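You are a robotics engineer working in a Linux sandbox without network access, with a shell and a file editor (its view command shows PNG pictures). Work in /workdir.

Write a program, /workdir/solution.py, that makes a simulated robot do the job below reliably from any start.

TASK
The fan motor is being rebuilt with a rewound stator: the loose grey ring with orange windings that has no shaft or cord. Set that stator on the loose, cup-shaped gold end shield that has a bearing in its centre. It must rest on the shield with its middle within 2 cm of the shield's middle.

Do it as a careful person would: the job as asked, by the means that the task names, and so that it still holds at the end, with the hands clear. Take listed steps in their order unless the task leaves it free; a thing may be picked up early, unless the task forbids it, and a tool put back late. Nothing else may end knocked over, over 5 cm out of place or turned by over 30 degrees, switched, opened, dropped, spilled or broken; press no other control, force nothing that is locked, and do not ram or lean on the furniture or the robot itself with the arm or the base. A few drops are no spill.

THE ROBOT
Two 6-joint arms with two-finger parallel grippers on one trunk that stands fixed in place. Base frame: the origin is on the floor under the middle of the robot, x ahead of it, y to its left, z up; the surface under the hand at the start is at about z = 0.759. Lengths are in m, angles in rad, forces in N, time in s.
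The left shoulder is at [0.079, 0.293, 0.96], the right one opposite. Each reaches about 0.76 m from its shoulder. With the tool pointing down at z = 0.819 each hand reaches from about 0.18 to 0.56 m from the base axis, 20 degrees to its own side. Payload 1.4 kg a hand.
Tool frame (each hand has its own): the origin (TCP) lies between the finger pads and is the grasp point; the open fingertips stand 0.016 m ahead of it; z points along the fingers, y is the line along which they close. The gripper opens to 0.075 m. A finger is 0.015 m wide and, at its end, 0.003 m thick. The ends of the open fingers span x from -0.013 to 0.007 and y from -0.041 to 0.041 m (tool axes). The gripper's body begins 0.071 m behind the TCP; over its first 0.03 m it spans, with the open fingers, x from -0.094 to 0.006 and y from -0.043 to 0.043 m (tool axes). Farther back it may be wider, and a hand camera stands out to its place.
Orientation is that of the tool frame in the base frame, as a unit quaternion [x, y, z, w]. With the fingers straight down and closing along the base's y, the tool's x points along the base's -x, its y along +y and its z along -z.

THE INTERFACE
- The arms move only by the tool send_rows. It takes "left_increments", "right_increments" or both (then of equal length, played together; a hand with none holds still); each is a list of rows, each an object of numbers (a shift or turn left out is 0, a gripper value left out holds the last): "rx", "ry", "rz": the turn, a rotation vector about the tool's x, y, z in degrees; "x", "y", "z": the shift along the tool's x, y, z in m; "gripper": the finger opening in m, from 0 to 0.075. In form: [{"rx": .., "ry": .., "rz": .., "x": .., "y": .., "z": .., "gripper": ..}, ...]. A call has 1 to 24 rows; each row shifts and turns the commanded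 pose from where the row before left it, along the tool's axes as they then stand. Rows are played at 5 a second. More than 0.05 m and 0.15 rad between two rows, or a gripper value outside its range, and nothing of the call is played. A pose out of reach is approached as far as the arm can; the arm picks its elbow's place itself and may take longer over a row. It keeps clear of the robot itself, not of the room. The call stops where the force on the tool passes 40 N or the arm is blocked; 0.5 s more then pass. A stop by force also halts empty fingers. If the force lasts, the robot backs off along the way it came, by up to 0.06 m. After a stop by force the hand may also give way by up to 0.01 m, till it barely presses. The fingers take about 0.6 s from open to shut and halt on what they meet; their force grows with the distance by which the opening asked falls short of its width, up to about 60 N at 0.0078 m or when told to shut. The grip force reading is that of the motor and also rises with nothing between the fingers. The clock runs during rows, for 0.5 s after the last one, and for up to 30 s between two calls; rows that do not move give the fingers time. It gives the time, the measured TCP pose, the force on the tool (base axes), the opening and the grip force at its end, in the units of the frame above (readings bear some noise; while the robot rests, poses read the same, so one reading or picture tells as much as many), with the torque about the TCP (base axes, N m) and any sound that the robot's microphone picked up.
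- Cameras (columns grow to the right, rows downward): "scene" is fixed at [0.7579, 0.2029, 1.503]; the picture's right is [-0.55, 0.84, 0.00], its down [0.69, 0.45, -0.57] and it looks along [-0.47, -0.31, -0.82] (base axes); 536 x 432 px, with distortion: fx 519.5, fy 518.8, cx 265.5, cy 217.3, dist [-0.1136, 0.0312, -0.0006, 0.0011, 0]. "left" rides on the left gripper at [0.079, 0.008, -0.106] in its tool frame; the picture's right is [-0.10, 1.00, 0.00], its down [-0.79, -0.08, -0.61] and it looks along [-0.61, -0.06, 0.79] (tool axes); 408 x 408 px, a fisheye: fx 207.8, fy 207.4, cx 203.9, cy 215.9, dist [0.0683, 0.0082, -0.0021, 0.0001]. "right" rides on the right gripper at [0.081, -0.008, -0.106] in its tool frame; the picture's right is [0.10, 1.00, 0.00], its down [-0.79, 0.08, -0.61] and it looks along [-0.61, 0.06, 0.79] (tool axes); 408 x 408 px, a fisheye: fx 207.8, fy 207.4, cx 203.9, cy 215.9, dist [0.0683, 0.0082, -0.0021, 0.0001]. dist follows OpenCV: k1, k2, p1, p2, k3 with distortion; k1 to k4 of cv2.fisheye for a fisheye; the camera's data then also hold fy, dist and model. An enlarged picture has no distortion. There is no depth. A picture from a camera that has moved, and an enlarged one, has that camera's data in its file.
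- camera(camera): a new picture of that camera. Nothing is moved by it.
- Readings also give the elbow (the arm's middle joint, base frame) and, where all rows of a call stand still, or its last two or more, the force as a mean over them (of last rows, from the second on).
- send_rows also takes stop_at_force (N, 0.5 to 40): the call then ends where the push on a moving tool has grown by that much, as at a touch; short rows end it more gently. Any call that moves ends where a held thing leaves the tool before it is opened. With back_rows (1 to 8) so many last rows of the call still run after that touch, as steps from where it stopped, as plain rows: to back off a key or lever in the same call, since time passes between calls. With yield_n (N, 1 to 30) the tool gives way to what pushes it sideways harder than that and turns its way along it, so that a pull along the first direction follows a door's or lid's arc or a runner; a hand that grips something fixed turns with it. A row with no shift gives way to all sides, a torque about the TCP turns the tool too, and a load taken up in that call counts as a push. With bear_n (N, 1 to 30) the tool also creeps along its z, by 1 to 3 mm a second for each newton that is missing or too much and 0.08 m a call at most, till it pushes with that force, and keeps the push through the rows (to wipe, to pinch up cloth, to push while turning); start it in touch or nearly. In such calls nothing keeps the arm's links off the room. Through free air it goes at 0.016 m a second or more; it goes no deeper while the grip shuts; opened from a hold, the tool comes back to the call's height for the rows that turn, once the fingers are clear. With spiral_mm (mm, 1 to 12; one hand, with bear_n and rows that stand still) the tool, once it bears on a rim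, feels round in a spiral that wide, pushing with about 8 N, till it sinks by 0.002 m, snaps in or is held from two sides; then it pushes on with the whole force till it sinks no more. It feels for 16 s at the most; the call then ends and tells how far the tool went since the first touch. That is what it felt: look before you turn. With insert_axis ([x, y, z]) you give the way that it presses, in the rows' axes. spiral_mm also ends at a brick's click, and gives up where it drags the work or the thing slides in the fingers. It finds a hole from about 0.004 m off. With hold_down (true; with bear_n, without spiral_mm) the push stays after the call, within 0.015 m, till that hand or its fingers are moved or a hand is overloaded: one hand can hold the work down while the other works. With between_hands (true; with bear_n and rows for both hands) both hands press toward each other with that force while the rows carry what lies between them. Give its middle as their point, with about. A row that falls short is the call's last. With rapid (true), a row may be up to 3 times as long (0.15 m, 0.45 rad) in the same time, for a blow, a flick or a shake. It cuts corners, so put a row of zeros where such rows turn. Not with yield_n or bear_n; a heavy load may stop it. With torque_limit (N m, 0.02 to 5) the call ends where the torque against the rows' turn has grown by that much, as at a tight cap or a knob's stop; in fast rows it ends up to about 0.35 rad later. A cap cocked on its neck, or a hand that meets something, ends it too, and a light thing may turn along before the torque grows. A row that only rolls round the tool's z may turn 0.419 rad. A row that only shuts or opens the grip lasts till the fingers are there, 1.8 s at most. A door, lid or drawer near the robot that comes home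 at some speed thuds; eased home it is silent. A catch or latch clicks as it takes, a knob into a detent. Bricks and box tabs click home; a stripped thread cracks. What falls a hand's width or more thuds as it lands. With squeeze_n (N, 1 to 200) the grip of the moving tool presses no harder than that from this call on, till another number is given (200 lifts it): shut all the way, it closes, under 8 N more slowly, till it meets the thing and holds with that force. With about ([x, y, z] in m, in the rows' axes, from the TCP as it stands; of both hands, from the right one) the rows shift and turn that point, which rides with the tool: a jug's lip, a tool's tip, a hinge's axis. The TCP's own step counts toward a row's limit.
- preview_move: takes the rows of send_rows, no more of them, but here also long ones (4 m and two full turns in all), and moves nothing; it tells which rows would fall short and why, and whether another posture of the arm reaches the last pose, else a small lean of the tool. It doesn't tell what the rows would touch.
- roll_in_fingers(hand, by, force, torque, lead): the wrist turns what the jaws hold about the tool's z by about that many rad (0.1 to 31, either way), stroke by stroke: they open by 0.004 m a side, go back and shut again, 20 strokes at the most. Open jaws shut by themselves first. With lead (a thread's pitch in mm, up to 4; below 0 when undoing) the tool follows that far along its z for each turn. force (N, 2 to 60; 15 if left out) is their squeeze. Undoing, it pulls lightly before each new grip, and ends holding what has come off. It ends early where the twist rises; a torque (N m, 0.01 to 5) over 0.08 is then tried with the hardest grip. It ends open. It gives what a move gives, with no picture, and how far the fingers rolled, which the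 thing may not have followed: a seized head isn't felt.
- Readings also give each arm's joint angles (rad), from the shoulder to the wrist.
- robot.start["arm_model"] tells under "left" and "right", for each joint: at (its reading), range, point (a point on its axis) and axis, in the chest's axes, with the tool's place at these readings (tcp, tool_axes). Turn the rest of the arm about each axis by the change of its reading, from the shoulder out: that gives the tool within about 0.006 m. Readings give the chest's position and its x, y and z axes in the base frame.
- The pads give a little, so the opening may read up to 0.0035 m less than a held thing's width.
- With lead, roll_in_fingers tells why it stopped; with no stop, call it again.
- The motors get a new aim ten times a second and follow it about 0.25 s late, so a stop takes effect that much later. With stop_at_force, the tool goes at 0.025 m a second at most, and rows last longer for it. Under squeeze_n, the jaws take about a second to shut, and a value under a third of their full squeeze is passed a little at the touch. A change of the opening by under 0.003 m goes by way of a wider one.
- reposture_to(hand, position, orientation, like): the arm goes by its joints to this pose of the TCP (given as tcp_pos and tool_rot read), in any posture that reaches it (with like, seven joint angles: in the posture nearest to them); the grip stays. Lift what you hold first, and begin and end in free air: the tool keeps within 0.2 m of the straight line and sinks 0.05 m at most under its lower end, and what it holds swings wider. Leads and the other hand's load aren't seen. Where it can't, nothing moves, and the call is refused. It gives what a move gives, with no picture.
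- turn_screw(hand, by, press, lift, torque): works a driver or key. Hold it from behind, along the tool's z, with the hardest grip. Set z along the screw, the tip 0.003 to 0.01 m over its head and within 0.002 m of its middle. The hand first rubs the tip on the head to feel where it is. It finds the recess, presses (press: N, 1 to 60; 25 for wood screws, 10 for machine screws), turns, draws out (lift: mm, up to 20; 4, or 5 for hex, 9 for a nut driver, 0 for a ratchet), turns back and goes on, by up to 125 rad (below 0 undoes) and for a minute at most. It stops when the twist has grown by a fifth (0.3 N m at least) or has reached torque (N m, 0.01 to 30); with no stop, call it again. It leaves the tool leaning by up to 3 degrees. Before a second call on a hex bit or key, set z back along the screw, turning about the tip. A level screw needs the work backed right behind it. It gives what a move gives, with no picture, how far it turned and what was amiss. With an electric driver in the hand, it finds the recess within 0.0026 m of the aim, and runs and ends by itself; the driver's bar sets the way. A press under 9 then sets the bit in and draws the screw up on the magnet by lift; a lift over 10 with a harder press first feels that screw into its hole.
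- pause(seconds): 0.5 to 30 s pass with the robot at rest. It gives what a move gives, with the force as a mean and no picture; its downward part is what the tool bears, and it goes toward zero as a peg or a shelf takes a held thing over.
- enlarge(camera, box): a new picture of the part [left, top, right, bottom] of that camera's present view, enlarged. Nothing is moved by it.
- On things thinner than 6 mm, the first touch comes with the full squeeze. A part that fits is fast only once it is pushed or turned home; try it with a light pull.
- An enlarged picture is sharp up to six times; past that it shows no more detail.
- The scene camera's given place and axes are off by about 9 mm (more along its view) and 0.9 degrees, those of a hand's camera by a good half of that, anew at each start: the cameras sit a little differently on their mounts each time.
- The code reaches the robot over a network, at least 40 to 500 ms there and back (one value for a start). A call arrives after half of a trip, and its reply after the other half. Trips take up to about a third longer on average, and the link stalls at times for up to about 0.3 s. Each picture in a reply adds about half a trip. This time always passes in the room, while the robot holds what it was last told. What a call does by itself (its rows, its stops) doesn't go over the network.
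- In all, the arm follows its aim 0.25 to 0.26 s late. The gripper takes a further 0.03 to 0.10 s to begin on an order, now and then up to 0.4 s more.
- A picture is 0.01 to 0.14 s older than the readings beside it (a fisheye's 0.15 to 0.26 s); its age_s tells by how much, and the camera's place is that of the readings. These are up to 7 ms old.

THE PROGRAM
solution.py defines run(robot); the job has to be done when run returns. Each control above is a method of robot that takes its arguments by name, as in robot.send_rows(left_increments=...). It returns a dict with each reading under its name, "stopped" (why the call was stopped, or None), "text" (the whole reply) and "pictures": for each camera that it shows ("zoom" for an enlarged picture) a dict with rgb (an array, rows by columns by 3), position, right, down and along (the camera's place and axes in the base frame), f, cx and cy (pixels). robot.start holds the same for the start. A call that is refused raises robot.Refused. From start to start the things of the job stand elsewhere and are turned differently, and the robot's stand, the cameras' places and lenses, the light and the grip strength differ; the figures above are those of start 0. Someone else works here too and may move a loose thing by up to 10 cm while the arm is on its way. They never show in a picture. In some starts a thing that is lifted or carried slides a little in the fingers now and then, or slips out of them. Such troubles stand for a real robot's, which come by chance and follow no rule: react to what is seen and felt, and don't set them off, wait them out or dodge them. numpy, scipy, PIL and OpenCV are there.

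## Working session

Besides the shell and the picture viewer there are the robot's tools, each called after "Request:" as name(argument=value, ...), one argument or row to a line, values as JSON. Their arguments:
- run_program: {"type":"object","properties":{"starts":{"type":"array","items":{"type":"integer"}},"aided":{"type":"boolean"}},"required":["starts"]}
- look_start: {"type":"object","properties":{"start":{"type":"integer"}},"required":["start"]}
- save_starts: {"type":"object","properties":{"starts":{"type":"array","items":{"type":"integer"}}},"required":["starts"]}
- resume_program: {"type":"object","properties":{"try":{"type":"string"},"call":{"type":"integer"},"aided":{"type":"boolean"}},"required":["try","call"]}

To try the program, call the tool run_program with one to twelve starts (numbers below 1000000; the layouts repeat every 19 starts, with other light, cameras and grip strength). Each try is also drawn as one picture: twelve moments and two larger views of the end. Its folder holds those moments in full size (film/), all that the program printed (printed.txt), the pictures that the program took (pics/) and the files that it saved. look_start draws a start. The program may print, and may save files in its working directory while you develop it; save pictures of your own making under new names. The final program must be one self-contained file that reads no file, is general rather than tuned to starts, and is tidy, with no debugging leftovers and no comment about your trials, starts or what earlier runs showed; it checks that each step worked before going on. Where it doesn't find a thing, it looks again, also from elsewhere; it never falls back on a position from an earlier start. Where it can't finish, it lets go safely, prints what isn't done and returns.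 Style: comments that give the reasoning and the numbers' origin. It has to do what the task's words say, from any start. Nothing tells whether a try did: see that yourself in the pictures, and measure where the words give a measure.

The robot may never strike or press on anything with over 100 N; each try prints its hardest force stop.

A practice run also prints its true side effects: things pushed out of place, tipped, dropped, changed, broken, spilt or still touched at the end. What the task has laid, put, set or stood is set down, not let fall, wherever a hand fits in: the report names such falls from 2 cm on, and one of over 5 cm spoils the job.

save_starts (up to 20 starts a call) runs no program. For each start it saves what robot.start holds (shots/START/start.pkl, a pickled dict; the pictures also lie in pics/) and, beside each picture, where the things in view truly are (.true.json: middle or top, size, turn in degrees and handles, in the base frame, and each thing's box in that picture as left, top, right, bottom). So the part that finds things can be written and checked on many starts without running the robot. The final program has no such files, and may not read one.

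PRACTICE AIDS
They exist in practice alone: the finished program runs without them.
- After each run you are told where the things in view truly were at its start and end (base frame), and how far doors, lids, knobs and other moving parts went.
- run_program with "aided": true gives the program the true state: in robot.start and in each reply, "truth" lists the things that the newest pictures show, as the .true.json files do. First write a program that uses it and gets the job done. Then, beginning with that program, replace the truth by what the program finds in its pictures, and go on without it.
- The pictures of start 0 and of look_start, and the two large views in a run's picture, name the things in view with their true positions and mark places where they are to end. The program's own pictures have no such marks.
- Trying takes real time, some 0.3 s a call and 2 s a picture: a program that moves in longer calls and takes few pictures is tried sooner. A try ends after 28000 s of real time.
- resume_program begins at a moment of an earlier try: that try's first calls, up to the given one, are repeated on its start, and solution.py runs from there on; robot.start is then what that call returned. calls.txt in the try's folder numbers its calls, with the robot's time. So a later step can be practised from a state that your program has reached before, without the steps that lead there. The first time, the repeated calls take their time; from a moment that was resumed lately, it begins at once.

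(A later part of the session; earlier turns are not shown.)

```bash
cd /workdir && cat src/a_vision.py
```

```text
"""Set the rewound stator on the loose end shield of the fan motor.

Both parts are spotted by colour and then measured by fitting edge models to enlarged pictures.
The arm is soft and its readings are some degrees off, so every fine move is steered by what the
hand's own camera sees: fingers, stator and shield in one picture, relative to each other.
The stator is pinched by its upper winding, carried low, and its lower winding is let into the
shield's cup until the iron stack lies on the flange.

Lengths are in m and angles in rad, in the base frame unless said otherwise. The parts' sizes were
measured in enlarged pictures.
"""
from contextlib import suppress
from functools import partial
from itertools import product

import cv2
import numpy as np
from scipy.optimize import least_squares
from scipy.spatial.transform import Rotation

MM = 0.001
DEG = np.pi / 180
UP = np.array([0.0, 0.0, 1.0])
BENCH_Z = 0.759  # From the robot's description; only the first, coarse search leans on it.


class Setback(Exception):
    """A step did not work out; the job lets go safely and takes it up afresh."""


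# ---------------------------------------------------------------- Geometry

def turn(vector):
    return Rotation.from_rotvec(vector).as_matrix()


def rotvec(matrix):
    return Rotation.from_matrix(matrix).as_rotvec()


def unit(v):
    return v / (np.linalg.norm(v, axis=-1, keepdims=True) + 1e-12)


def heading(yaw):
    return np.array([np.cos(yaw), np.sin(yaw), 0.0])


def level_distance(a, b):
    return np.linalg.norm((a - b)[..., :2], axis=-1)


def angle_between(a, b):
    return np.arctan2(np.linalg.norm(np.cross(a, b)), a @ b)


def swing(a, b):
    """The shortest rotation that takes direction a to direction b."""
    return turn(unit(np.cross(a, b)) * angle_between(a, b))


class Pose:
    """A rigid placement; called with points, it maps them out of its own frame."""

    def __init__(self, rot, pos):
        self.rot, self.pos = np.array(rot, float), np.array(pos, float)
        self.axis = self.rot[:, 2]

    def __call__(self, points):
        return points @ self.rot.T + self.pos

    def __mul__(self, other):
        return Pose(self.rot @ other.rot, self(other.pos))

    def __sub__(self, other):
        """The shift and the rotation vector that lead from the other pose to this one."""
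        return np.r_[self.pos - other.pos, rotvec(self.rot @ other.rot.T)]

    def local(self, points):
        return (points - self.pos) @ self.rot

    def inverse(self):
        return Pose(self.rot.T, -self.pos @ self.rot)

    def nudged(self, delta):
        return Pose(turn(delta[3:]) @ self.rot, self.pos + delta[:3])

    def raised(self, height):
        return Pose(self.rot, self.pos + height * UP)


# ---------------------------------------------------------------- Edge models

# What the picture does on crossing an edge to the right of its tangent.
ANY, LIGHTER, DARKER, LESS_RED = range(4)


def circle(radius, z, count, centre=(0.0, 0.0)):
    angle = (np.arange(count) + 0.5) * 2 * np.pi / count
    out = np.stack([np.cos(angle), np.sin(angle), 0 * angle], -1)
    return out * radius + [*centre, z], np.cross(UP, out)


def straight(x, ys, z):
    return np.stack([0 * ys + x, ys, 0 * ys + z], -1), np.tile([0.0, 1.0, 0.0], (len(ys), 1))


def grazed(radius, z, wide, high, eye, side, count):
    """The outer (side 1) or inner (-1) line along which the sight grazes a ring of oval section.

    Gives its points, its tangents and the points' heights over the ring's middle.
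    """
    middle, along = circle(radius, z, count)
    out, ray = np.cross(along, UP), eye - middle
    angle = np.arctan2(ray[:, 2] / high, (ray * out).sum(1) / wide) - side * np.pi / 2
    height = high * np.sin(angle)
    return middle + out * wide * np.cos(angle)[:, None] + UP * height[:, None], side * along, height


def four_times(points, tangents):
    turns = [turn(UP * k * np.pi / 2) for k in range(4)]
    return np.vstack([points @ t.T for t in turns]), np.vstack([tangents @ t.T for t in turns])


def bundle(curves):
    """Join (points, tangents, kind, weight) curves into four arrays with one row a point."""
    points, tangents, kinds, weights = zip(*[
        (p, t, np.full(len(p), kind), np.full(len(p), weight)) for p, t, kind, weight in curves])
    return np.vstack(points), np.vstack(tangents), np.hstack(kinds), np.hstack(weights)


def screened(solid, points, eye, slack):
    """Which points have the solid, grown by slack, between them and the eye."""
    steps = np.geomspace(1, 140, 40)[:, None, None] * MM
    return solid.contains(points + steps * unit(eye - points), slack).any(0)


class Stator:
    """A square iron stack with rounded corners and a ring of winding on either face.

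    The origin is its middle and z its axis; it looks the same either way up.
    """
    name = "stator"
    REST = 23 * MM  # Height of the origin over what it stands on.
    FLAT, CORNER, STACK, BORE = 36.5 * MM, 44 * MM, 7 * MM, 21.2 * MM
    HOLE_AT, HOLE = 28 * MM, 2.25 * MM
    COIL_R, COIL_Z, COIL_WIDE, COIL_HIGH = 27.4 * MM, 16.3 * MM, 4.5 * MM, 6.7 * MM
    FOOT = -REST * UP  # The middle of the lower winding's underside.

    def contains(self, p, slack):
        r, z = np.hypot(p[..., 0], p[..., 1]), abs(p[..., 2])
        stack = ((abs(p[..., :2]).max(-1) < self.FLAT + slack) & (r < self.CORNER + slack)
                 & (r > self.BORE - slack) & (z < self.STACK + slack))
        coil = np.hypot((r - self.COIL_R) / (self.COIL_WIDE + slack),
                        np.maximum(z - self.COIL_Z, 0) / (self.COIL_HIGH + slack)) < 1
        return stack | coil

    def edges(self, eye):
        # The winding is lumpy, so it counts for less than the iron's crisp edges.
        coil = self.COIL_R, self.COIL_Z, self.COIL_WIDE, self.COIL_HIGH
        curves = [(*grazed(*coil, eye, side, 64)[:2], LESS_RED, 0.3) for side in (1, -1)]
        arc, along = circle(self.CORNER, 0.0, 120)
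        corner = abs(arc).max(1) < self.FLAT - 0.5 * MM
        for z in (self.STACK, -self.STACK):
            curves.append((*four_times(*straight(self.FLAT, np.linspace(-20, 20, 17) * MM, z)), ANY, 1.0))
            curves.append((arc[corner] + z * UP, along[corner], ANY, 0.6))
        curves.append((*four_times(*circle(self.HOLE, self.STACK, 10, [self.HOLE_AT] * 2)), LIGHTER, 1.0))
        curves.append((*circle(self.BORE, -self.STACK, 48), ANY, 0.6))
        model = bundle(curves)
        seen = ~screened(self, model[0], eye, -0.4 * MM)
        return [column[seen] for column in model]


class Shield:
    """A cup with a square flange and a bearing in its floor; the origin is the middle of its mouth."""
    name = "end shield"
    REST = 24 * MM
    FLAT, ROUND, RIM, SHEET = 35.9 * MM, 16.1 * MM, 34.3 * MM, 1.5 * MM
    WALL, FILLET = 35.6 * MM, 8 * MM
    HOLE_AT, HOLE = 27.8 * MM, 1.8 * MM
    BEARING_Z = -15.7 * MM
    # Where the bearing's dark bore, bright inner race, dark seal and bright outer race end.
    BEARING = ((3.9 * MM, LIGHTER), (5.8 * MM, DARKER), (9 * MM, LIGHTER), (12.6 * MM, DARKER))

    def in_sight(self, points, eye):
        """Points inside the cup show only through its mouth, those outside only past its flange."""
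        at_mouth = (points - (eye - points) * (points[:, 2] / (eye[2] - points[:, 2] + 1e-9))[:, None])[:, :2]
        past = np.linalg.norm(np.maximum(abs(at_mouth) - self.FLAT + self.ROUND, 0), axis=1) - self.ROUND
        return (points[:, 2] >= -self.SHEET) | np.where(
            points[:, 2] == self.BEARING_Z, np.hypot(*at_mouth.T) < self.RIM, past > 2.5 * MM)

    def edges(self, eye):
        curves = [(*circle(r, self.BEARING_Z, int(r / 0.4 / MM)), kind, 1.0) for r, kind in self.BEARING]
        # One side has a cut-out 20 mm wide, which the model leaves out of account.
        curves.append((*circle(self.RIM, 0.0, 72), ANY, 0.7))
        inset = self.FLAT - self.ROUND
        side = straight(self.FLAT, np.linspace(-inset, inset, 17), 0.0)
        arc = circle(self.ROUND, 0.0, 44, [inset] * 2)
        outline, along = four_times(*(np.vstack([s, a[:11]]) for s, a in zip(side, arc)))
        curves.append((outline, along, ANY, 1.0))
        facing = (np.cross(along, UP) * unit(eye - outline)).sum(1) > 0.3
        curves.append((outline[facing] - self.SHEET * UP, along[facing], ANY, 0.5))
        curves.append((*four_times(*circle(self.HOLE, 0.0, 8, [self.HOLE_AT] * 2)), ANY, 0.7))
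        outline, along, height = grazed(self.WALL - self.FILLET, self.FILLET - self.REST,
                                        self.FILLET, self.FILLET, eye, 1, 96)
        curves.append((outline[height < 0], along[height < 0], ANY, 1.0))
        model = bundle(curves)
        seen = self.in_sight(model[0], eye)
        return [column[seen] for column in model]

    def bearing_contrast(self, view, pose):
        """How much brighter both races are than the seal between them, as a logarithm; 0 if hidden."""
        levels = []
        for (inner, _), (outer, _) in zip(self.BEARING, self.BEARING[1:]):
            ring = circle((inner + outer) / 2, self.BEARING_Z, 36)[0]
            ring = pose(ring[self.in_sight(ring, pose.local(view.eye))])
            ring = ring[view.shows(ring)]
            if len(ring) < 9:
                return 0.0
            levels.append(np.log(np.median(view.sample(view.project(ring))[:, 0])))
        return min(levels[0], levels[2]) - levels[1]


class Stand:
    """The plate that the robot stands on, which overhangs the bench; 8 mm are added all round."""
    LOW, HIGH = np.array([-0.2, -0.44, 0.78]), np.array([0.168, 0.44, 0.855])

    def contains(self, p, slack):
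        return ((p > self.LOW - slack) & (p < self.HIGH + slack)).all(-1)


class Fingers:
    """The two tapering fingers, in the tool frame."""
    TIP = np.array([6, 0, 16]) * MM  # The corner of the pads that is nearest the camera.
    OUTLINE = np.array([[-22, 0, -13], [-10.6, 0, 0], [0, 0, 0], [0, 2.9, 0], [0, 7.75, -26.4]]) * MM

    def __init__(self, opening):
        self.tip = self.TIP + [0, opening / 2, 0]

    def contains(self, p, slack):
        # The slopes are those of the outline's first and last stretch.
        x, y, back = p[..., 0] - self.tip[0], abs(p[..., 1]) - self.tip[1], self.tip[2] - p[..., 2]
        return ((back > -slack) & (x < slack) & (x > -10.6 * MM - 0.88 * back - slack)
                & (y > -slack) & (y < 2.9 * MM + 0.18 * back + slack))

    def edges(self, eye):
        curves = []
        for side in (1, -1):
            corners = (self.OUTLINE + self.tip) * [1, side, 1]
            for a, b, count in zip(corners, corners[1:], (8, 8, 5, 12)):
                share = np.linspace(0.15, 0.85, count)[:, None]
                curves.append((a + share * (b - a), np.tile(unit(b - a), (count, 1)), ANY, 1.0))
        return bundle(curves)


STATOR, SHIELD, STAND = Stator(), Shield(), Stand()


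# ---------------------------------------------------------------- Pictures

def look_up(image, uv):
    where = np.clip(uv.reshape(len(uv), -1, 2), -1e4, 1e4).astype(np.float32)
    values = cv2.remap(image, where, None, cv2.INTER_LINEAR, borderMode=cv2.BORDER_REPLICATE)
    return values.reshape(uv.shape[:-1] + image.shape[2:])


class View:
    """A picture, the camera's pose, and the solids known to stand in front of things."""

    def __init__(self, picture, camera, screens=()):
        self.picture, self.camera, self.eye = picture, camera, camera.pos
        self.screens = list(screens)
        self.size = np.array(picture["rgb"].shape[1::-1])
        red, green, blue = cv2.split(picture["rgb"].astype(np.float32))
        # Brightness, redness, yellowness. Contrasts are divided by the first; the 12 grey levels
        # added to it keep the grain of dark places from counting as edges.
        self.channels = cv2.merge([(red + green + blue) / 3 + 12, red - green, green - blue])
        self.blurred, self.cluttered = {}, {}

    def project(self, points):
        x, y, z = np.moveaxis(self.camera.local(points), -1, 0)
        lens = self.picture
        model, k = lens.get("model"), lens.get("dist")
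        if model == "fisheye":
            r = np.hypot(x, y) + 1e-12
            angle = np.minimum(np.arctan2(r, z), np.pi / 2)
            scale = angle * np.polyval([*k[::-1], 1], angle ** 2) / r
            a, b = x * scale, y * scale
        else:
            a, b = x / np.maximum(z, MM), y / np.maximum(z, MM)
            if model == "radial":
                r2 = np.minimum(a * a + b * b, 1.0)  # The polynomial folds back far outside the picture.
                scale = 1 + k[0] * r2 + k[1] * r2 ** 2 + k[4] * r2 ** 3
                a, b = (a * scale + 2 * k[2] * a * b + k[3] * (r2 + 2 * a * a),
                        b * scale + 2 * k[3] * a * b + k[2] * (r2 + 2 * b * b))
        return np.stack([lens["cx"] + lens["f"] * a, lens["cy"] + lens.get("fy", lens["f"]) * b], -1)

    def covers(self, uv):
        return ((uv >= 4) & (uv <= self.size - 5)).all(-1)

    def shows(self, points):
        seen = self.covers(self.project(points)) & ~screened(STAND, points, self.eye, 0.0)
        for solid, place in self.screens:
            seen &= ~screened(solid, place.local(points), place.local(self.eye), MM)
        return seen

    def sample(self, uv, blur=0.7):
        if blur not in self.blurred:
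            self.blurred[blur] = cv2.GaussianBlur(self.channels, (0, 0), blur)
        return look_up(self.blurred[blur], uv)

    def clutter(self, uv, reach):
        """The mean contrast round these pixels, between points that lie reach to either side."""
        if reach not in self.cluttered:
            smooth = cv2.GaussianBlur(self.channels, (0, 0), 0.5 * reach)
            slope = np.linalg.norm(np.gradient(smooth, axis=(0, 1)), axis=(0, 3)) / smooth[..., 0]
            self.cluttered[reach] = cv2.GaussianBlur(2 * reach * slope, (0, 0), 4 * reach)
        return look_up(self.cluttered[reach], uv)

    def sight_axes(self, point):
        """Two directions across the line of sight to a point, and the one along it."""
        ray = unit(point - self.eye)
        side = unit(np.cross(ray, self.camera.rot[:, 1]))
        return np.array([side, np.cross(ray, side), ray])

    def scale(self, point):
        """Pixels per metre across the line of sight at a point."""
        steps = self.project(point + MM * self.sight_axes(point)[:2]) - self.project(point)
        return np.sqrt(abs(np.linalg.det(steps))) / MM

    def at_height(self, pose, height):
        """A pose slid along the line of sight, where a picture tells least, to a height that is known."""
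        ray = pose.pos - self.eye
        return Pose(pose.rot, self.eye + ray * (height - self.eye[2]) / ray[2])

    def plan(self, centre, half, step):
        """The picture laid out on a level square: its points, their values, and which are in view."""
        count = round(half / step)
        grid = np.arange(-count, count + 1) * step
        points = centre + np.stack(np.broadcast_arrays(grid[:, None], grid[None, :], 0.0), -1)
        uv = self.project(points)
        return points, self.sample(uv), self.covers(uv)

    def edges(self, part, pose):
        """The part's visible edge points with their pixel places, tangents, normals, kinds, weights."""
        points, tangents, kinds, weights = part.edges(pose.local(self.eye))
        uv, seen = self.project(pose(points)), self.shows(pose(points))
        along = unit(self.project(pose(points + 0.1 * MM * tangents)) - uv)
        normal = np.stack([-along[:, 1], along[:, 0]], -1)
        return [column[seen] for column in (points, uv, along, normal, kinds, weights)]


# ---------------------------------------------------------------- Fitting a model to a picture

FEWEST_POINTS = 30  # Five for each of a pose's six unknowns.
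SPREADS = np.array([2, 2, 1.5, 1.2, 0.9, 0.7, 0.5, 0.5]) * MM  # How far edges are sought, round by round.
# A model laid on the wrong place picks up a score of 0.25 to 0.45 from the texture; one that is
# right has 0.5 to 0.8.
TRUSTED, SURE = 0.48, 0.58


def edge_strength(jump, kinds):
    choices = [np.linalg.norm(jump, axis=-1), jump[..., 0], -jump[..., 0], -jump[..., 1]]
    return np.maximum(np.choose(kinds[:, None], choices), 0)


def edges_across(view, edges, scale, reach):
    """The picture's edges along each model point's normal: offsets in pixels, and contrasts at them."""
    _, uv, along, normal, kinds, _ = edges
    step = max(0.5, 0.15 * MM * scale)
    count = int(np.ceil(reach / step)) + 3
    offsets = np.arange(-count, count + 1) * step
    line = uv[:, None] + offsets[None, :, None] * normal[:, None]
    values = sum(view.sample(line + k * 0.5 * MM * scale * along[:, None]) for k in (-1, 0, 1)) / 3
    strength = edge_strength(values[:, 4:] - values[:, :-4], kinds) / values[..., 0].mean(1, keepdims=True)
    before, here, after = strength[:, :-2], strength[:, 1:-1], strength[:, 2:]
    # Only peaks count; a parabola through each places it between the samples.
    fraction = np.clip(0.5 * (before - after) / np.minimum(before - 2 * here + after, -1e-6), -0.5, 0.5)
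    return offsets[3:-3] + fraction * step, here * (here >= before) * (here > after)


def score_of(view, part, pose):
    """The share of the model's points that lie on the strongest edge within 3.5 mm, however faint."""
    edges, scale = view.edges(part, pose), view.scale(pose.pos)
    if len(edges[0]) < FEWEST_POINTS:
        return 0.0
    offsets, contrast = edges_across(view, edges, scale, 3.5 * MM * scale)
    near = contrast * np.exp(-0.5 * (offsets / max(0.4 * MM * scale, 0.7)) ** 2)
    return float(np.average(near.max(1) / (contrast.max(1) + 0.02), weights=edges[5]))  # 2 % is grain.


def fit(view, part, start, slack=0.06):
    """Draw the model onto the picture's edges by robust least squares; gives score and pose.

    A weak spring (20 mm, slack rad) holds it to the start in what the picture does not tell.
    """
    pose, spring = start, np.diag(np.repeat([20 * MM, slack], 3) ** -2.0)
    for spread in SPREADS:
        edges, scale = view.edges(part, pose), view.scale(pose.pos)
        points, uv, _, normal, _, weights = edges
        if len(points) < FEWEST_POINTS:
            break
        pixels = max(spread * scale, 0.7)
        offsets, contrast = edges_across(view, edges, scale, 2.5 * pixels)
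        # Merit levels off above 12 % contrast, so that glints do not outweigh plain edges.
        merit = contrast / (contrast + 0.12) * np.exp(-0.5 * (offsets / pixels) ** 2)
        miss, weights = offsets[np.arange(len(merit)), merit.argmax(1)], weights * merit.max(1)
        jacobian = np.stack([((view.project(pose.nudged(1e-5 * d)(points)) - uv) * normal).sum(1) / 1e-5
                             for d in np.eye(6)], 1)
        delta = np.zeros(6)
        for _ in range(4):
            w = weights / (pixels ** 2 + 4 * (miss - jacobian @ delta) ** 2)
            delta = np.linalg.solve(jacobian.T @ (w[:, None] * jacobian) + spring,
                                    jacobian.T @ (w * miss) - spring @ (pose - start))
        pose = pose.nudged(delta)
    return score_of(view, part, pose), pose


def scan(view, part, pose, across, depth):
    """Shift the model, unturned, over a grid across and along the sight; gives the best merit and pose."""
    step = 1.5 * MM  # Within the first of SPREADS, so that a fit can take over.
    edges = view.edges(part, pose)
    if len(edges[0]) < FEWEST_POINTS:
        return 0.0, pose
    points, _, _, normal, kinds, weights = (column[::1 + len(column) // 150] for column in edges)
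    # A step in depth moves the parts' corners, 44 mm out, by as much as one across.
    steps = step, step, step * np.linalg.norm(pose.pos - view.eye) / STATOR.CORNER
    ranges = [np.arange(-round(r / s), round(r / s) + 1) * s for r, s in zip((across, across, depth), steps)]
    shifts = np.stack(np.meshgrid(*ranges), -1).reshape(-1, 3) @ view.sight_axes(pose.pos)
    uv = view.project(pose(points)[:, None] + shifts)
    reach = max(1.0, round(0.6 * step * view.scale(pose.pos), 1))
    ahead, behind = (view.sample(uv + k * reach * normal[:, None], 0.5 * reach) for k in (1, -1))
    strength = 2 * edge_strength(ahead - behind, kinds) / (ahead + behind)[..., 0]
    # An edge counts by how far it stands out, or the winding's texture would draw every model to it.
    merit = np.average(strength / (strength + 0.04 + 1.5 * view.clutter(uv, reach)), axis=0, weights=weights)
    return merit.max(), Pose(pose.rot, pose.pos + shifts[merit.argmax()])


def best_of(results):
    return max(results, key=lambda result: result[0])


# ---------------------------------------------------------------- Finding a part

def peaks(score, points, count, apart):
    score, found = score.copy(), []
    while len(found) < count and score.max() > 0:
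        best = np.unravel_index(score.argmax(), score.shape)
        found.append((float(score[best]), points[best]))
        score[level_distance(points, points[best]) < apart] = 0
    return found


def ring_contrast(image, step, inner, outer):
    """By how much a ring (radii in mm) exceeds another one round it, at each pixel.

    Of eight sectors the second to fourth weakest count: an edge or a stripe then scores nothing,
    while a finger may cover one sector.
    """
    count = int(max(*inner, *outer) * MM / step) + 1
    a, b = np.mgrid[-count:count + 1, -count:count + 1] * step / MM
    radius, sector = np.hypot(a, b), np.round(np.arctan2(a, b) / (np.pi / 4)) % 8
    contrasts = []
    for k in range(8):
        plus, minus = ((radius >= low) & (radius < high) & (sector == k) for low, high in (inner, outer))
        kernel = plus / plus.sum() - minus / minus.sum()
        contrasts.append(cv2.filter2D(image.astype(np.float32), -1, kernel.astype(np.float32)))
    return np.maximum(np.sort(contrasts, 0)[1:4].mean(0), 0)


def spot(view, part, near, radius, count):
    """Places within radius of a point that have the part's colour and size, the likeliest first."""
    step = 3 * MM if radius > 0.1 else 1.5 * MM
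    lift = UP * (STATOR.COIL_Z if part is STATOR else SHIELD.BEARING_Z / 2)
    points, plan, in_view = view.plan(near + lift, radius + 60 * MM, step)
    red, yellow = plan[..., 1] / plan[..., 0], plan[..., 2] / plan[..., 0]
    if part is STATOR:
        score = ring_contrast(np.clip(red, -0.1, 0.6), step, (22, 32), (42, 52))
    else:
        # Yellower than the bench but not orange, and full of fine reflections, unlike paint.
        gold = np.clip(yellow, 0, 0.5) - 2 * np.maximum(red - 0.2, 0)
        light = np.log(plan[..., 0])
        detail = np.minimum(abs(light - cv2.GaussianBlur(light, (0, 0), 4.5 * MM / step)), 0.1)
        score = np.sqrt(np.prod([ring_contrast(image, step, (10, 32), (48, 60)) for image in (gold, detail)], 0))
    return peaks(score * in_view * (level_distance(points, near) < radius), points - lift, count, 50 * MM)


def spot_bearing(view, near, radius):
    """Places for the shield that show a bearing's bright inner race between dark bore and seal."""
    step, lift = 0.4 * MM, UP * SHIELD.BEARING_Z
    points, plan, in_view = view.plan(near + lift, radius + 12 * MM, step)
    rings = np.hypot(*np.mgrid[-28:29, -28:29]) * step / MM
    kernel = 0
    for low, high, weight in ((0, 3.4, -0.3), (4.1, 5.6, 0.5), (6.2, 8.6, -0.7), (9.3, 11, 0.5)):
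        band = (rings >= low) & (rings < high)
        kernel = kernel + weight * band / band.sum()
    score = cv2.filter2D(np.log(plan[..., 0]), -1, kernel.astype(np.float32))
    return peaks(score * in_view * (level_distance(points, near) < radius), points - lift, 2, 10 * MM)


def fit_any_yaw(view, part, seeds, across):
    """The best fit from these poses, each tried at all turns about its axis (the parts are square)."""
    guesses = [scan(view, part, Pose(seed.rot @ turn(UP * yaw * DEG), seed.pos), across, 45 * MM)
               for seed in seeds for yaw in range(0, 90, 6)]
    guesses.sort(key=lambda guess: -guess[0])
    return [fit(view, part, pose) for _, pose in guesses[:6]]


def locate(view, part, guess, radius):
    """Score and pose of a part that lies within radius of a guess, turned any way about its axis."""
    def seeds(points, tilt=0):
        tilts = [turn(tilt * DEG * heading(k * np.pi / 4)) for k in range(8 if tilt else 1)]
        return [Pose(rot @ guess.rot, point) for point in points for rot in tilts]

    blob = [point for _, point in spot(view, part, guess.pos, radius, 1)] or [guess.pos]
    # The cheap searches come first. The tilts are for a hand whose readings are off, and for a
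    # stator that has slipped and lies with one side in the cup or on its rim.
    if part is STATOR:
        searches = [(seeds(blob), 6), ([guess], 12), (seeds(blob, 6), 6), (seeds(blob, 16), 6)]
    else:
        bearings = [point for _, point in spot_bearing(view, guess.pos, radius)]
        searches = [(seeds(bearings), 1.5), (seeds(blob), 12), ([guess], 12), (seeds(bearings, 6), 1.5)]
    fits = [(0.0, guess)]
    for poses, across in searches:
        fits += fit_any_yaw(view, part, poses, across * MM)
        fits.append(fit(view, part, best_of(fits)[1]))  # From a poor seed, one fit does not get all the way.
        if best_of(fits)[0] > SURE:
            break
    return best_of(fits)


def follow(view, part, expected):
    """Score and pose of a part that is within 6 mm of where it is expected, and hardly turned."""
    starts = expected, scan(view, part, expected, 6 * MM, 6 * MM)[1]
    return best_of([fit(view, part, start, 0.03) for start in starts])


def track(view, part, expected):
    """Like follow, but looks 3 cm round if the part is not plainly there."""
    best = follow(view, part, expected)
    return best if best[0] > SURE else best_of([best, locate(view, part, expected, 30 * MM)])
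```

```bash
cd /workdir && cat src/z_dev.py && ls runs/021_start128 && cat runs/021_start128/log.txt | head -120
```

```text
# ---- development logging (not part of the final program)
import pickle, time
np.set_printoptions(precision=1, suppress=True, linewidth=200)
_T, _FITS, _R = {}, [], []
def _note(r):
    for t in (r.get('truth') or []): _T[t['name']] = t
    if 'text' in r and ('short' in r['text'] or 'reach' in r['text']) and 'clock' in r: print('TEXT', r['text'][:400])
    if 'clock' in r: _T['clock'] = r['clock']
    return r
class _Robot:
    def __init__(s, robot): s._r = robot; s.start = _note(robot.start); s.Refused = robot.Refused
    def __getattr__(s, k): return lambda **kw: _note(getattr(s._r, k)(**kw))
def _tr():
    if 'rewound stator' not in _T or 'front end shield' not in _T: return ''
    a, b = _T['rewound stator'], _T['front end shield']
    return 'T %s %s %s' % (np.array(a['centre']) * 1e3, a['tilt'], np.array(b['centre'][:2]) * 1e3)
def _off(j):
    if 'rewound stator' not in _T or 'front end shield' not in _T: return ''
    a, b = _T['rewound stator'], _T['front end shield']
    return (np.array(a['centre']) - b['centre']) @ turn(UP * j.yaw) * 1e3 - [23 * np.sin(a['tilt'] * DEG), 0, 35]
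_depth = [0]
def _wrapfit(f, tag):
    def g(view, part, guess, *a, **k):
        t = time.process_time(); _depth[0] += 1; s, p = f(view, part, guess, *a, **k); _depth[0] -= 1
        if not _depth[0]:
            _FITS.append(dict(tag=tag, part=part.name, pic=view.picture, cam=(view.camera.rot, view.camera.pos), screens=[(getattr(s_, 'tip', None), q.rot, q.pos) for s_, q in view.screens],
                              guess=(guess.rot, guess.pos), score=s, pose=(p.rot, p.pos), truth={k: _T.get(k) for k in ('rewound stator', 'front end shield')}))
            print('   #%d %s %s %.2f at %s moved %s tilt %.0f cpu %.1f t %.0f %s' % (len(_FITS) - 1, tag, part.name[-6:], s, p.pos * 1e3, (p.pos - guess.pos) * 1e3, angle_between(p.axis, UP) / DEG, time.process_time() - t, _T['clock'], _tr()))
        return s, p
    return g
locate, track, follow = _wrapfit(locate, 'locate'), _wrapfit(track, 'track'), _wrapfit(follow, 'follow')
Job.see_stator.__defaults__ = (track,)
def _wrap(cls, name, after):
    f = getattr(cls, name)
    def g(self, *a, **k):
        r = f(self, *a, **k); print(name, after(self, r, *a)); return r
    setattr(cls, name, g)
_wrap(Job, 'choose_posture', lambda j, r: '%s lean %.0f yaw %.0f' % (j.arm.hand, j.lean / DEG, j.yaw / DEG))
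_wrap(Job, 'step_to', lambda j, r, o, *a: '%s -> %s true %s F %s elbow %.2f' % (np.array(o, float), r, _off(j), j.arm.reading[j.arm.hand + '_wrist_force'], j.arm.joints[2]))
_wrap(Job, 'see_held', lambda j, r, *a: 'off %s turned %.1f opening %.1f' % ((j.grasp(STATOR.COIL_Z * UP) - PINCH) * 1e3, angle_between(j.grasp.axis, tool_axes(0, j.lean)[2]) / DEG, j.arm.opening * 1e3))
_wrap(Job, 'set_down', lambda j, r: j.foot * 1e3)
_wrap(Arm, 'calibrate', lambda a, r: '%s score %.2f' % (a.camera.mount.pos * 1e3, _T['fit']))
_wrap(Job, 'enter', lambda j, r: r)
_wrap(Job, 'heading_for', lambda j, r, *a: '%.0f' % (r / DEG))
_fit = fit
def fit(*a, **k):
    r = _fit(*a, **k); _T['fit'] = r[0]; return r
_run = run
def run(robot):
    import io, contextlib
    out = io.StringIO()
    try:
        with contextlib.redirect_stdout(out): _run(_Robot(robot))
    finally:
        open('log.txt', 'w').write(out.getvalue()); pickle.dump(_FITS, open('fits.pkl', 'wb'))
        print('\n'.join(l for l in out.getvalue().splitlines() if l.startswith(('Done', 'Not', 'Setback', 'enter', 'choose'))))
calls.txt
film
film.png
fits.pkl
log.txt
pics
printed.txt
solution.py
   #0 locate stator 0.77 at [ 580.3 -186.9  787.2] moved [3.3 5.1 5.2] tilt 1 cpu 0.7 t 0 T [ 575. -176.  782.] 0 [401.  84.]
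   #1 locate shield 0.66 at [407.2  92.9 771.7] moved [ 10.2  -0.1 -11.3] tilt 1 cpu 0.5 t 8 T [ 575. -176.  782.] 0 [401.  84.]
choose_posture right lean 32 yaw 12
calibrate [  80.9  -14.9 -104.9] score 0.91
   #2 locate stator 0.69 at [ 585.1 -170.3  790.3] moved [ 8.1 22.1  8.3] tilt 4 cpu 0.8 t 18 T [ 575. -176.  782.] 0 [401.  84.]
   #3 track stator 0.72 at [ 575.8 -169.5  790.2] moved [-1.8  3.5  0.9] tilt 0 cpu 0.2 t 25 T [ 575. -176.  782.] 0 [401.  84.]
   #4 track stator 0.73 at [ 576.1 -170.7  791.2] moved [ 0.2 -0.7  1.1] tilt 0 cpu 0.1 t 32 T [ 575. -176.  782.] 0 [401.  84.]
Setback: the stator is not in the fingers.
heading_for 14
set_down [ 581.9 -170.9  773.4]
   #5 locate stator 0.77 at [ 582.8 -185.5  787.1] moved [2.8 3.5 5.1] tilt 1 cpu 0.8 t 56 T [ 577. -175.  782.] 0 [401.  84.]
   #6 locate shield 0.69 at [408.4  74.3 791.4] moved [-0.6  2.3  8.4] tilt 1 cpu 0.6 t 56 T [ 577. -175.  782.] 0 [401.  84.]
choose_posture right lean 24 yaw 12
calibrate [  80.9  -14.9 -104.7] score 0.91
   #7 locate stator 0.69 at [ 580.2 -172.9  788. ] moved [ 0.7 17.9  6. ] tilt 1 cpu 0.8 t 67 T [ 577. -175.  782.] 0 [401.  84.]
   #8 track stator 0.70 at [ 579.2 -168.   787.8] moved [-1.3  3.7 -0.5] tilt 0 cpu 0.2 t 72 T [ 577. -175.  782.] 0 [401.  84.]
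   #9 track stator 0.71 at [ 579.3 -168.4  788.8] moved [ 0.1 -0.1  1. ] tilt 0 cpu 0.1 t 78 T [ 577. -175.  782.] 0 [401.  84.]
   #10 track stator 0.71 at [ 579.4 -170.9  787.9] moved [ 0.2 -2.3 -0.8] tilt 0 cpu 0.1 t 83 T [ 577. -175.  782.] 0 [401.  84.]
   #11 track stator 0.71 at [ 579.5 -170.3  787.9] moved [0.4 1.  0. ] tilt 0 cpu 0.1 t 86 T [ 577. -174.  782.] 0 [401.  84.]
see_held off [ 1.5 -0.1  0.8] turned 0.2 opening 62.9
   #12 track stator 0.74 at [ 580.6 -169.7  823.3] moved [0.1 0.  0. ] tilt 0 cpu 0.2 t 92 T [ 578. -174.  815.] 0 [401.  84.]
see_held off [ 1.4 -0.1  0.8] turned 0.2 opening 62.9
heading_for 30
   #13 track stator 0.76 at [489.1 -49.3 823.9] moved [-1.  -0.7 -1. ] tilt 1 cpu 0.1 t 98 T [489. -60. 815.] 1 [401.  84.]
see_held off [ 3.2 -0.1  1.1] turned 1.3 opening 62.6
heading_for 47
   #14 track stator 0.72 at [427.   99.6 825.4] moved [ 0.   0.1 -0. ] tilt 0 cpu 0.1 t 105 T [431.  84. 815.] 1 [401.  84.]
see_held off [ 3.2 -0.1  1.1] turned 1.4 opening 62.6
   #15 locate shield 0.67 at [396.7 100.1 793.5] moved [-3.5 30.5 10.5] tilt 1 cpu 0.6 t 105 T [431.  84. 815.] 1 [401.  84.]
heading_for 50
   #16 track stator 0.72 at [422.6 132.5 828.6] moved [ 0.1  0.1 -0. ] tilt 0 cpu 0.1 t 110 T [427. 117. 818.] 0 [401.  84.]
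see_held off [ 3.1 -0.1  1.2] turned 1.5 opening 62.6
   #17 locate shield 0.67 at [394.8 100.3 794.6] moved [-1.6  1.   1. ] tilt 0 cpu 0.7 t 110 T [427. 117. 818.] 0 [401.  84.]
   #18 track stator 0.73 at [390.7  93.6 824.2] moved [-0.1 -0.1  0.1] tilt 9 cpu 0.1 t 116 T [395.  78. 816.] 9 [401.  84.]
see_held off [ 3.2 -0.1  1.2] turned 1.3 opening 62.6
   #19 follow shield 0.49 at [396.5  99.4 791.6] moved [ 1.8 -1.3 -2.9] tilt 1 cpu 0.1 t 116 T [395.  78. 816.] 9 [401.  84.]
step_to [-5.  0. 15.] -> [-11.8  -1.5   7.1] true [-12.1   0.7  10. ] F [6.3, 6.0, -2.8] elbow 0.94
   #20 track stator 0.76 at [393.6  98.8 827.2] moved [-0.  0. -0.] tilt 8 cpu 0.1 t 120 T [398.  83. 818.] 8 [401.  84.]
see_held off [ 3.2 -0.1  1.2] turned 1.3 opening 62.6
   #21 follow shield 0.51 at [395.9  99.3 793.4] moved [ 1.2 -1.4 -1.1] tilt 1 cpu 0.1 t 120 T [398.  83. 818.] 8 [401.  84.]
step_to [-7.  0. 11.] -> [-5.3 -0.4  9.9] true [-5.9  1.6 12. ] F [4.5, 5.0, -4.6] elbow 0.93
   #22 track stator 0.73 at [392.9 100.  818.5] moved [ 0. -0.  0.] tilt 8 cpu 0.2 t 124 T [398.  84. 810.] 8 [401.  84.]
see_held off [ 3.2 -0.1  1.1] turned 1.3 opening 62.6
   #23 follow shield 0.51 at [395.3  99.2 793.6] moved [ 0.6 -1.4 -0.9] tilt 1 cpu 0.1 t 124 T [398.  84. 810.] 8 [401.  84.]
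step_to [-5.  0.  0.] -> [-4.8  1.1  1.2] true [-5.1  2.3  4. ] F [0.4, 0.0, -3.7] elbow 0.97
   #24 track stator 0.73 at [402.3 108.5 821. ] moved [ 0. -0.  0.] tilt 7 cpu 0.1 t 128 T [406.  93. 813.] 7 [401.  84.]
see_held off [ 3.2 -0.1  1.1] turned 1.3 opening 62.6
   #25 follow shield 0.60 at [396.4  99.  792. ] moved [ 1.6 -1.6 -2.5] tilt 0 cpu 0.1 t 128 T [406.  93. 813.] 7 [401.  84.]
step_to [ 5.  -0.6 -5.5] -> [8.3 1.5 6.2] true [7.3 2.  7. ] F [-5.5, -4.2, -3.2] elbow 0.86
enter False
heading_for 50
   #26 track stator 0.71 at [421.6 129.  831.6] moved [ 0.1  0.1 -0.1] tilt 0 cpu 0.1 t 135 T [425. 114. 820.] 0 [401.  84.]
see_held off [ 3.1 -0.1  1.3] turned 1.4 opening 62.6
   #27 locate shield 0.66 at [396.7  99.6 795.4] moved [0.3 0.6 3.4] tilt 0 cpu 0.7 t 135 T [425. 114. 820.] 0 [401.  84.]
   #28 track stator 0.74 at [394.5  96.8 834.1] moved [-0.1 -0.1  0.1] tilt 8 cpu 0.1 t 140 T [397.  83. 825.] 8 [401.  84.]
see_held off [ 3.2 -0.1  1.1] turned 1.3 opening 62.6
   #29 follow shield 0.54 at [397.9  97.6 793.2] moved [ 1.2 -1.8 -2.2] tilt 1 cpu 0.1 t 140 T [397.  83. 825.] 8 [401.  84.]
step_to [-5.  0. 15.] -> [-6.7  0.3 15.9] true [-6.5  2.4 19. ] F [5.6, 6.5, -3.5] elbow 0.91
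   #30 track stator 0.75 at [396.7 100.4 820.6] moved [ 0.  0. -0.] tilt 8 cpu 0.2 t 145 T [401.  85. 812.] 7 [401.  84.]
see_held off [ 3.1 -0.1  1.2] turned 1.3 opening 62.6
   #31 follow shield 0.57 at [396.4  98.9 792.7] moved [-0.3 -0.5 -2.7] tilt 1 cpu 0.1 t 145 T [401.  85. 812.] 7 [401.  84.]
step_to [-5.  0.  0.] -> [-2.4  0.6  2.3] true [-2.   0.6  6. ] F [1.9, 2.0, -1.3] elbow 0.96
   #32 track stator 0.73 at [395.7  97.6 817.5] moved [-0.  0.  0.] tilt 8 cpu 0.2 t 148 T [399.  83. 810.] 8 [401.  84.]
see_held off [ 3.2 -0.1  1.1] turned 1.3 opening 62.6
   #33 follow shield 0.52 at [397.   97.6 792.4] moved [ 0.2 -1.8 -3.1] tilt 1 cpu 0.1 t 148 T [399.  83. 810.] 8 [401.  84.]
step_to [-4.   0.  -1.7] -> [-5.3 -0.2 -0.7] true [-5.3  0.9  4. ] F [-3.5, -3.5, -3.6] elbow 0.96
   #34 track stator 0.74 at [400.1 104.4 817.5] moved [ 0.  0. -0.] tilt 8 cpu 0.2 t 153 T [405.  89. 810.] 8 [402.  85.]
see_held off [ 3.2 -0.1  1.1] turned 1.3 opening 62.6
   #35 follow shield 0.60 at [397.4  99.8 792. ] moved [ 0.6  0.3 -3.4] tilt 1 cpu 0.1 t 153 T [405.  89. 810.] 8 [402.  85.]
step_to [ 5.   0.1 -5.5] -> [2.  0.9 2.7] true [1.8 0.3 4. ] F [-5.6, -7.3, -3.1] elbow 0.86
   #36 track stator 0.73 at [409.9 113.  816.2] moved [ 0.  0. -0.] tilt 6 cpu 0.2 t 157 T [413.  99. 808.] 6 [405.  85.]
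see_held off [ 3.1 -0.1  1.2] turned 1.4 opening 62.6
   #37 follow shield 0.62 at [401.6  98.8 792.2] moved [ 4.2 -0.9  0.2] tilt 1 cpu 0.1 t 157 T [413.  99. 808.] 6 [405.  85.]
step_to [ 5.   0.  -5.5] -> [13.7  2.8  1.1] true [13.5  2.9  2. ] F [-1.7, -1.3, -0.8] elbow 0.84
enter False
heading_for 49
   #38 track stator 0.71 at [426.2 127.2 829.7] moved [ 0.1  0.1 -0.1] tilt 0 cpu 0.1 t 164 T [428. 113. 818.] 0 [405.  85.]
see_held off [ 3.1 -0.1  1.3] turned 1.5 opening 62.6
   #39 locate shield 0.65 at [401.8  99.  795.5] moved [0.2 0.2 3.2] tilt 0 cpu 0.8 t 164 T [428. 113. 818.] 0 [405.  85.]
   #40 track stator 0.73 at [400.9  98.7 837.9] moved [-1.3 -1.2  0.1] tilt 6 cpu 0.2 t 169 T [404.  84. 829.] 6 [405.  85.]
see_held off [5.1 0.1 0.6] turned 2.7 opening 61.4
   #41 follow shield 0.56 at [401.9  98.9 793.1] moved [-0.  -0.2 -2.3] tilt 1 cpu 0.2 t 169 T [404.  84. 829.] 6 [405.  85.]
step_to [-5.  0. 15.] -> [-3.5  0.5 19.6] true [-3.8  0.1 23. ] F [3.8, 3.7, -2.8] elbow 0.85
   #42 track stator 0.74 at [401.9  99.2 824.8] moved [ 0.  0. -0.] tilt 7 cpu 0.1 t 174 T [405.  85. 817.] 7 [405.  85.]
see_held off [5.1 0.1 0.6] turned 2.7 opening 61.4
   #43 follow shield 0.57 at [401.6  98.8 792. ] moved [-0.3 -0.3 -3.4] tilt 1 cpu 0.1 t 174 T [405.  85. 817.] 7 [405.  85.]
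step_to [-5.  0.  0.] -> [-2.8  0.1  6.6] true [-2.8  0.  11. ] F [-3.1, -1.9, -1.7] elbow 0.81
   #44 track stator 0.72 at [399.6  96.9 818. ] moved [-0. -0. -0.] tilt 8 cpu 0.1 t 178 T [403.  83. 811.] 8 [405.  85.]
see_held off [5.1 0.1 0.6] turned 2.7 opening 61.4
   #45 follow shield 0.53 at [401.7  98.5 791.5] moved [-0.2 -0.6 -3.9] tilt 1 cpu 0.1 t 178 T [403.  83. 811.] 8 [405.  85.]
step_to [-4.   0.   2.6] -> [-6.5  0.5 -0.1] true [-6.   0.2  5. ] F [-4.7, -6.4, -4.5] elbow 0.81
   #46 track stator 0.70 at [405.2 102.6 813.7] moved [ 0. -0.  0.] tilt 9 cpu 0.1 t 182 T [408.  87. 806.] 8 [405.  85.]
see_held off [5.1 0.1 0.6] turned 2.7 opening 61.4
   #47 follow shield 0.61 at [402.3  99.6 791.5] moved [ 0.4  0.5 -3.9] tilt 1 cpu 0.1 t 182 T [408.  87. 806.] 8 [405.  85.]
step_to [ 5.  -0.2 -5.5] -> [ 0.7 -0.3 -0.5] true [ 0.3 -1.   0. ] F [-5.9, -7.1, -3.8] elbow 0.70
   #48 track stator 0.71 at [407.2 105.7 800.7] moved [ 0.5  0.8 -0.4] tilt 5 cpu 0.1 t 186 T [411.  90. 793.] 5 [410.  89.]
see_held off [5.2 0.1 0.9] turned 6.0 opening 61.2
   #49 follow shield 0.63 at [406.  104.5 791. ] moved [ 3.7  4.9 -0.5] tilt 1 cpu 0.1 t 186 T [411.  90. 793.] 5 [410.  89.]
step_to [ 3.7  0.  -5.5] -> [ -0.4  -0.  -13.2] true [ -0.6  -0.1 -13. ] F [-2.6, -1.7, -2.7] elbow 0.70
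   #50 track stator 0.71 at [407.  106.6 800.7] moved [0.1 0.1 0.1] tilt 1 cpu 0.1 t 190 T [412.  90. 791.] 1 [411.  90.]
see_held off [5.3 0.1 0.8] turned 6.9 opening 61.2
   #51 follow shield 0.81 at [406.6 106.5 792.6] moved [0.6 2.  1.6] tilt 1 cpu 0.1 t 190 T [412.  90. 791.] 1 [411.  90.]
step_to [  0.6  -0.  -14.2] -> [  0.7  -0.3 -14.8] true [  0.2  -0.8 -15. ] F [5.5, 5.2, -4.4] elbow 1.03
   #52 track stator 0.74 at [408.4 107.9 803. ] moved [ 0.1  0.1 -0. ] tilt 1 cpu 0.1 t 194 T [413.  92. 794.] 1 [412.  92.]
see_held off [5.2 0.1 0.8] turned 7.2 opening 61.2
   #53 follow shield 0.72 at [408.2 107.9 790.4] moved [ 1.6  1.4 -2.2] tilt 1 cpu 0.1 t 194 T [413.  92. 794.] 1 [412.  92.]
step_to [  0.7  -0.3 -19. ] -> [  0.6  -0.1 -10.3] true [  0.2  -0.8 -12. ] F [-3.1, -4.2, -2.8] elbow 0.99
   #54 track stator 0.73 at [408.4 109.  802.9] moved [-0. -0.  0.] tilt 0 cpu 0.2 t 199 T [413.  93. 795.] 0 [413.  92.]
see_held off [5.2 0.1 0.8] turned 7.2 opening 61.2
   #55 follow shield 0.63 at [407.6 108.2 790.6] moved [-0.6  0.2  0.3] tilt 1 cpu 0.1 t 199 T [413.  93. 795.] 0 [413.  92.]
step_to [  0.6  -0.1 -16.3] -> [  1.1  -0.1 -10.8] true [  0.8   0.7 -11. ] F [-5.3, -6.5, -1.2] elbow 0.92
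   #56 track stator 0.72 at [408.7 109.9 802.4] moved [0. 0. 0.] tilt 0 cpu 0.1 t 203 T [414.  93. 795.] 0 [413.  92.]
see_held off [5.2 0.1 0.8] turned 7.3 opening 61.2
   #57 follow shield 0.66 at [407.5 108.5 791.6] moved [-0.1  0.3  1. ] tilt 1 cpu 0.1 t 203 T [414.  93. 795.] 0 [413.  92.]
step_to [  1.1  -0.1 -16.8] -> [  1.8  -0.  -12.3] true [  1.4  -0.1 -11. ] F [-1.9, -3.8, 1.5] elbow 0.92
enter True
   #58 track stator 0.67 at [411.1 110.  801.9] moved [ 2.4  0.1 -0.4] tilt 4 cpu 0.2 t 212 T [414.  93. 793.] 4 [414.  93.]
   #59 follow shield 0.77 at [411.2 110.3 792.7] moved [-0.1 -0.1 -2.3] tilt 0 cpu 0.1 t 212 T [414.  93. 793.] 4 [414.  93.]
Done: the stator rests in the end shield, 0 mm off its middle.
```

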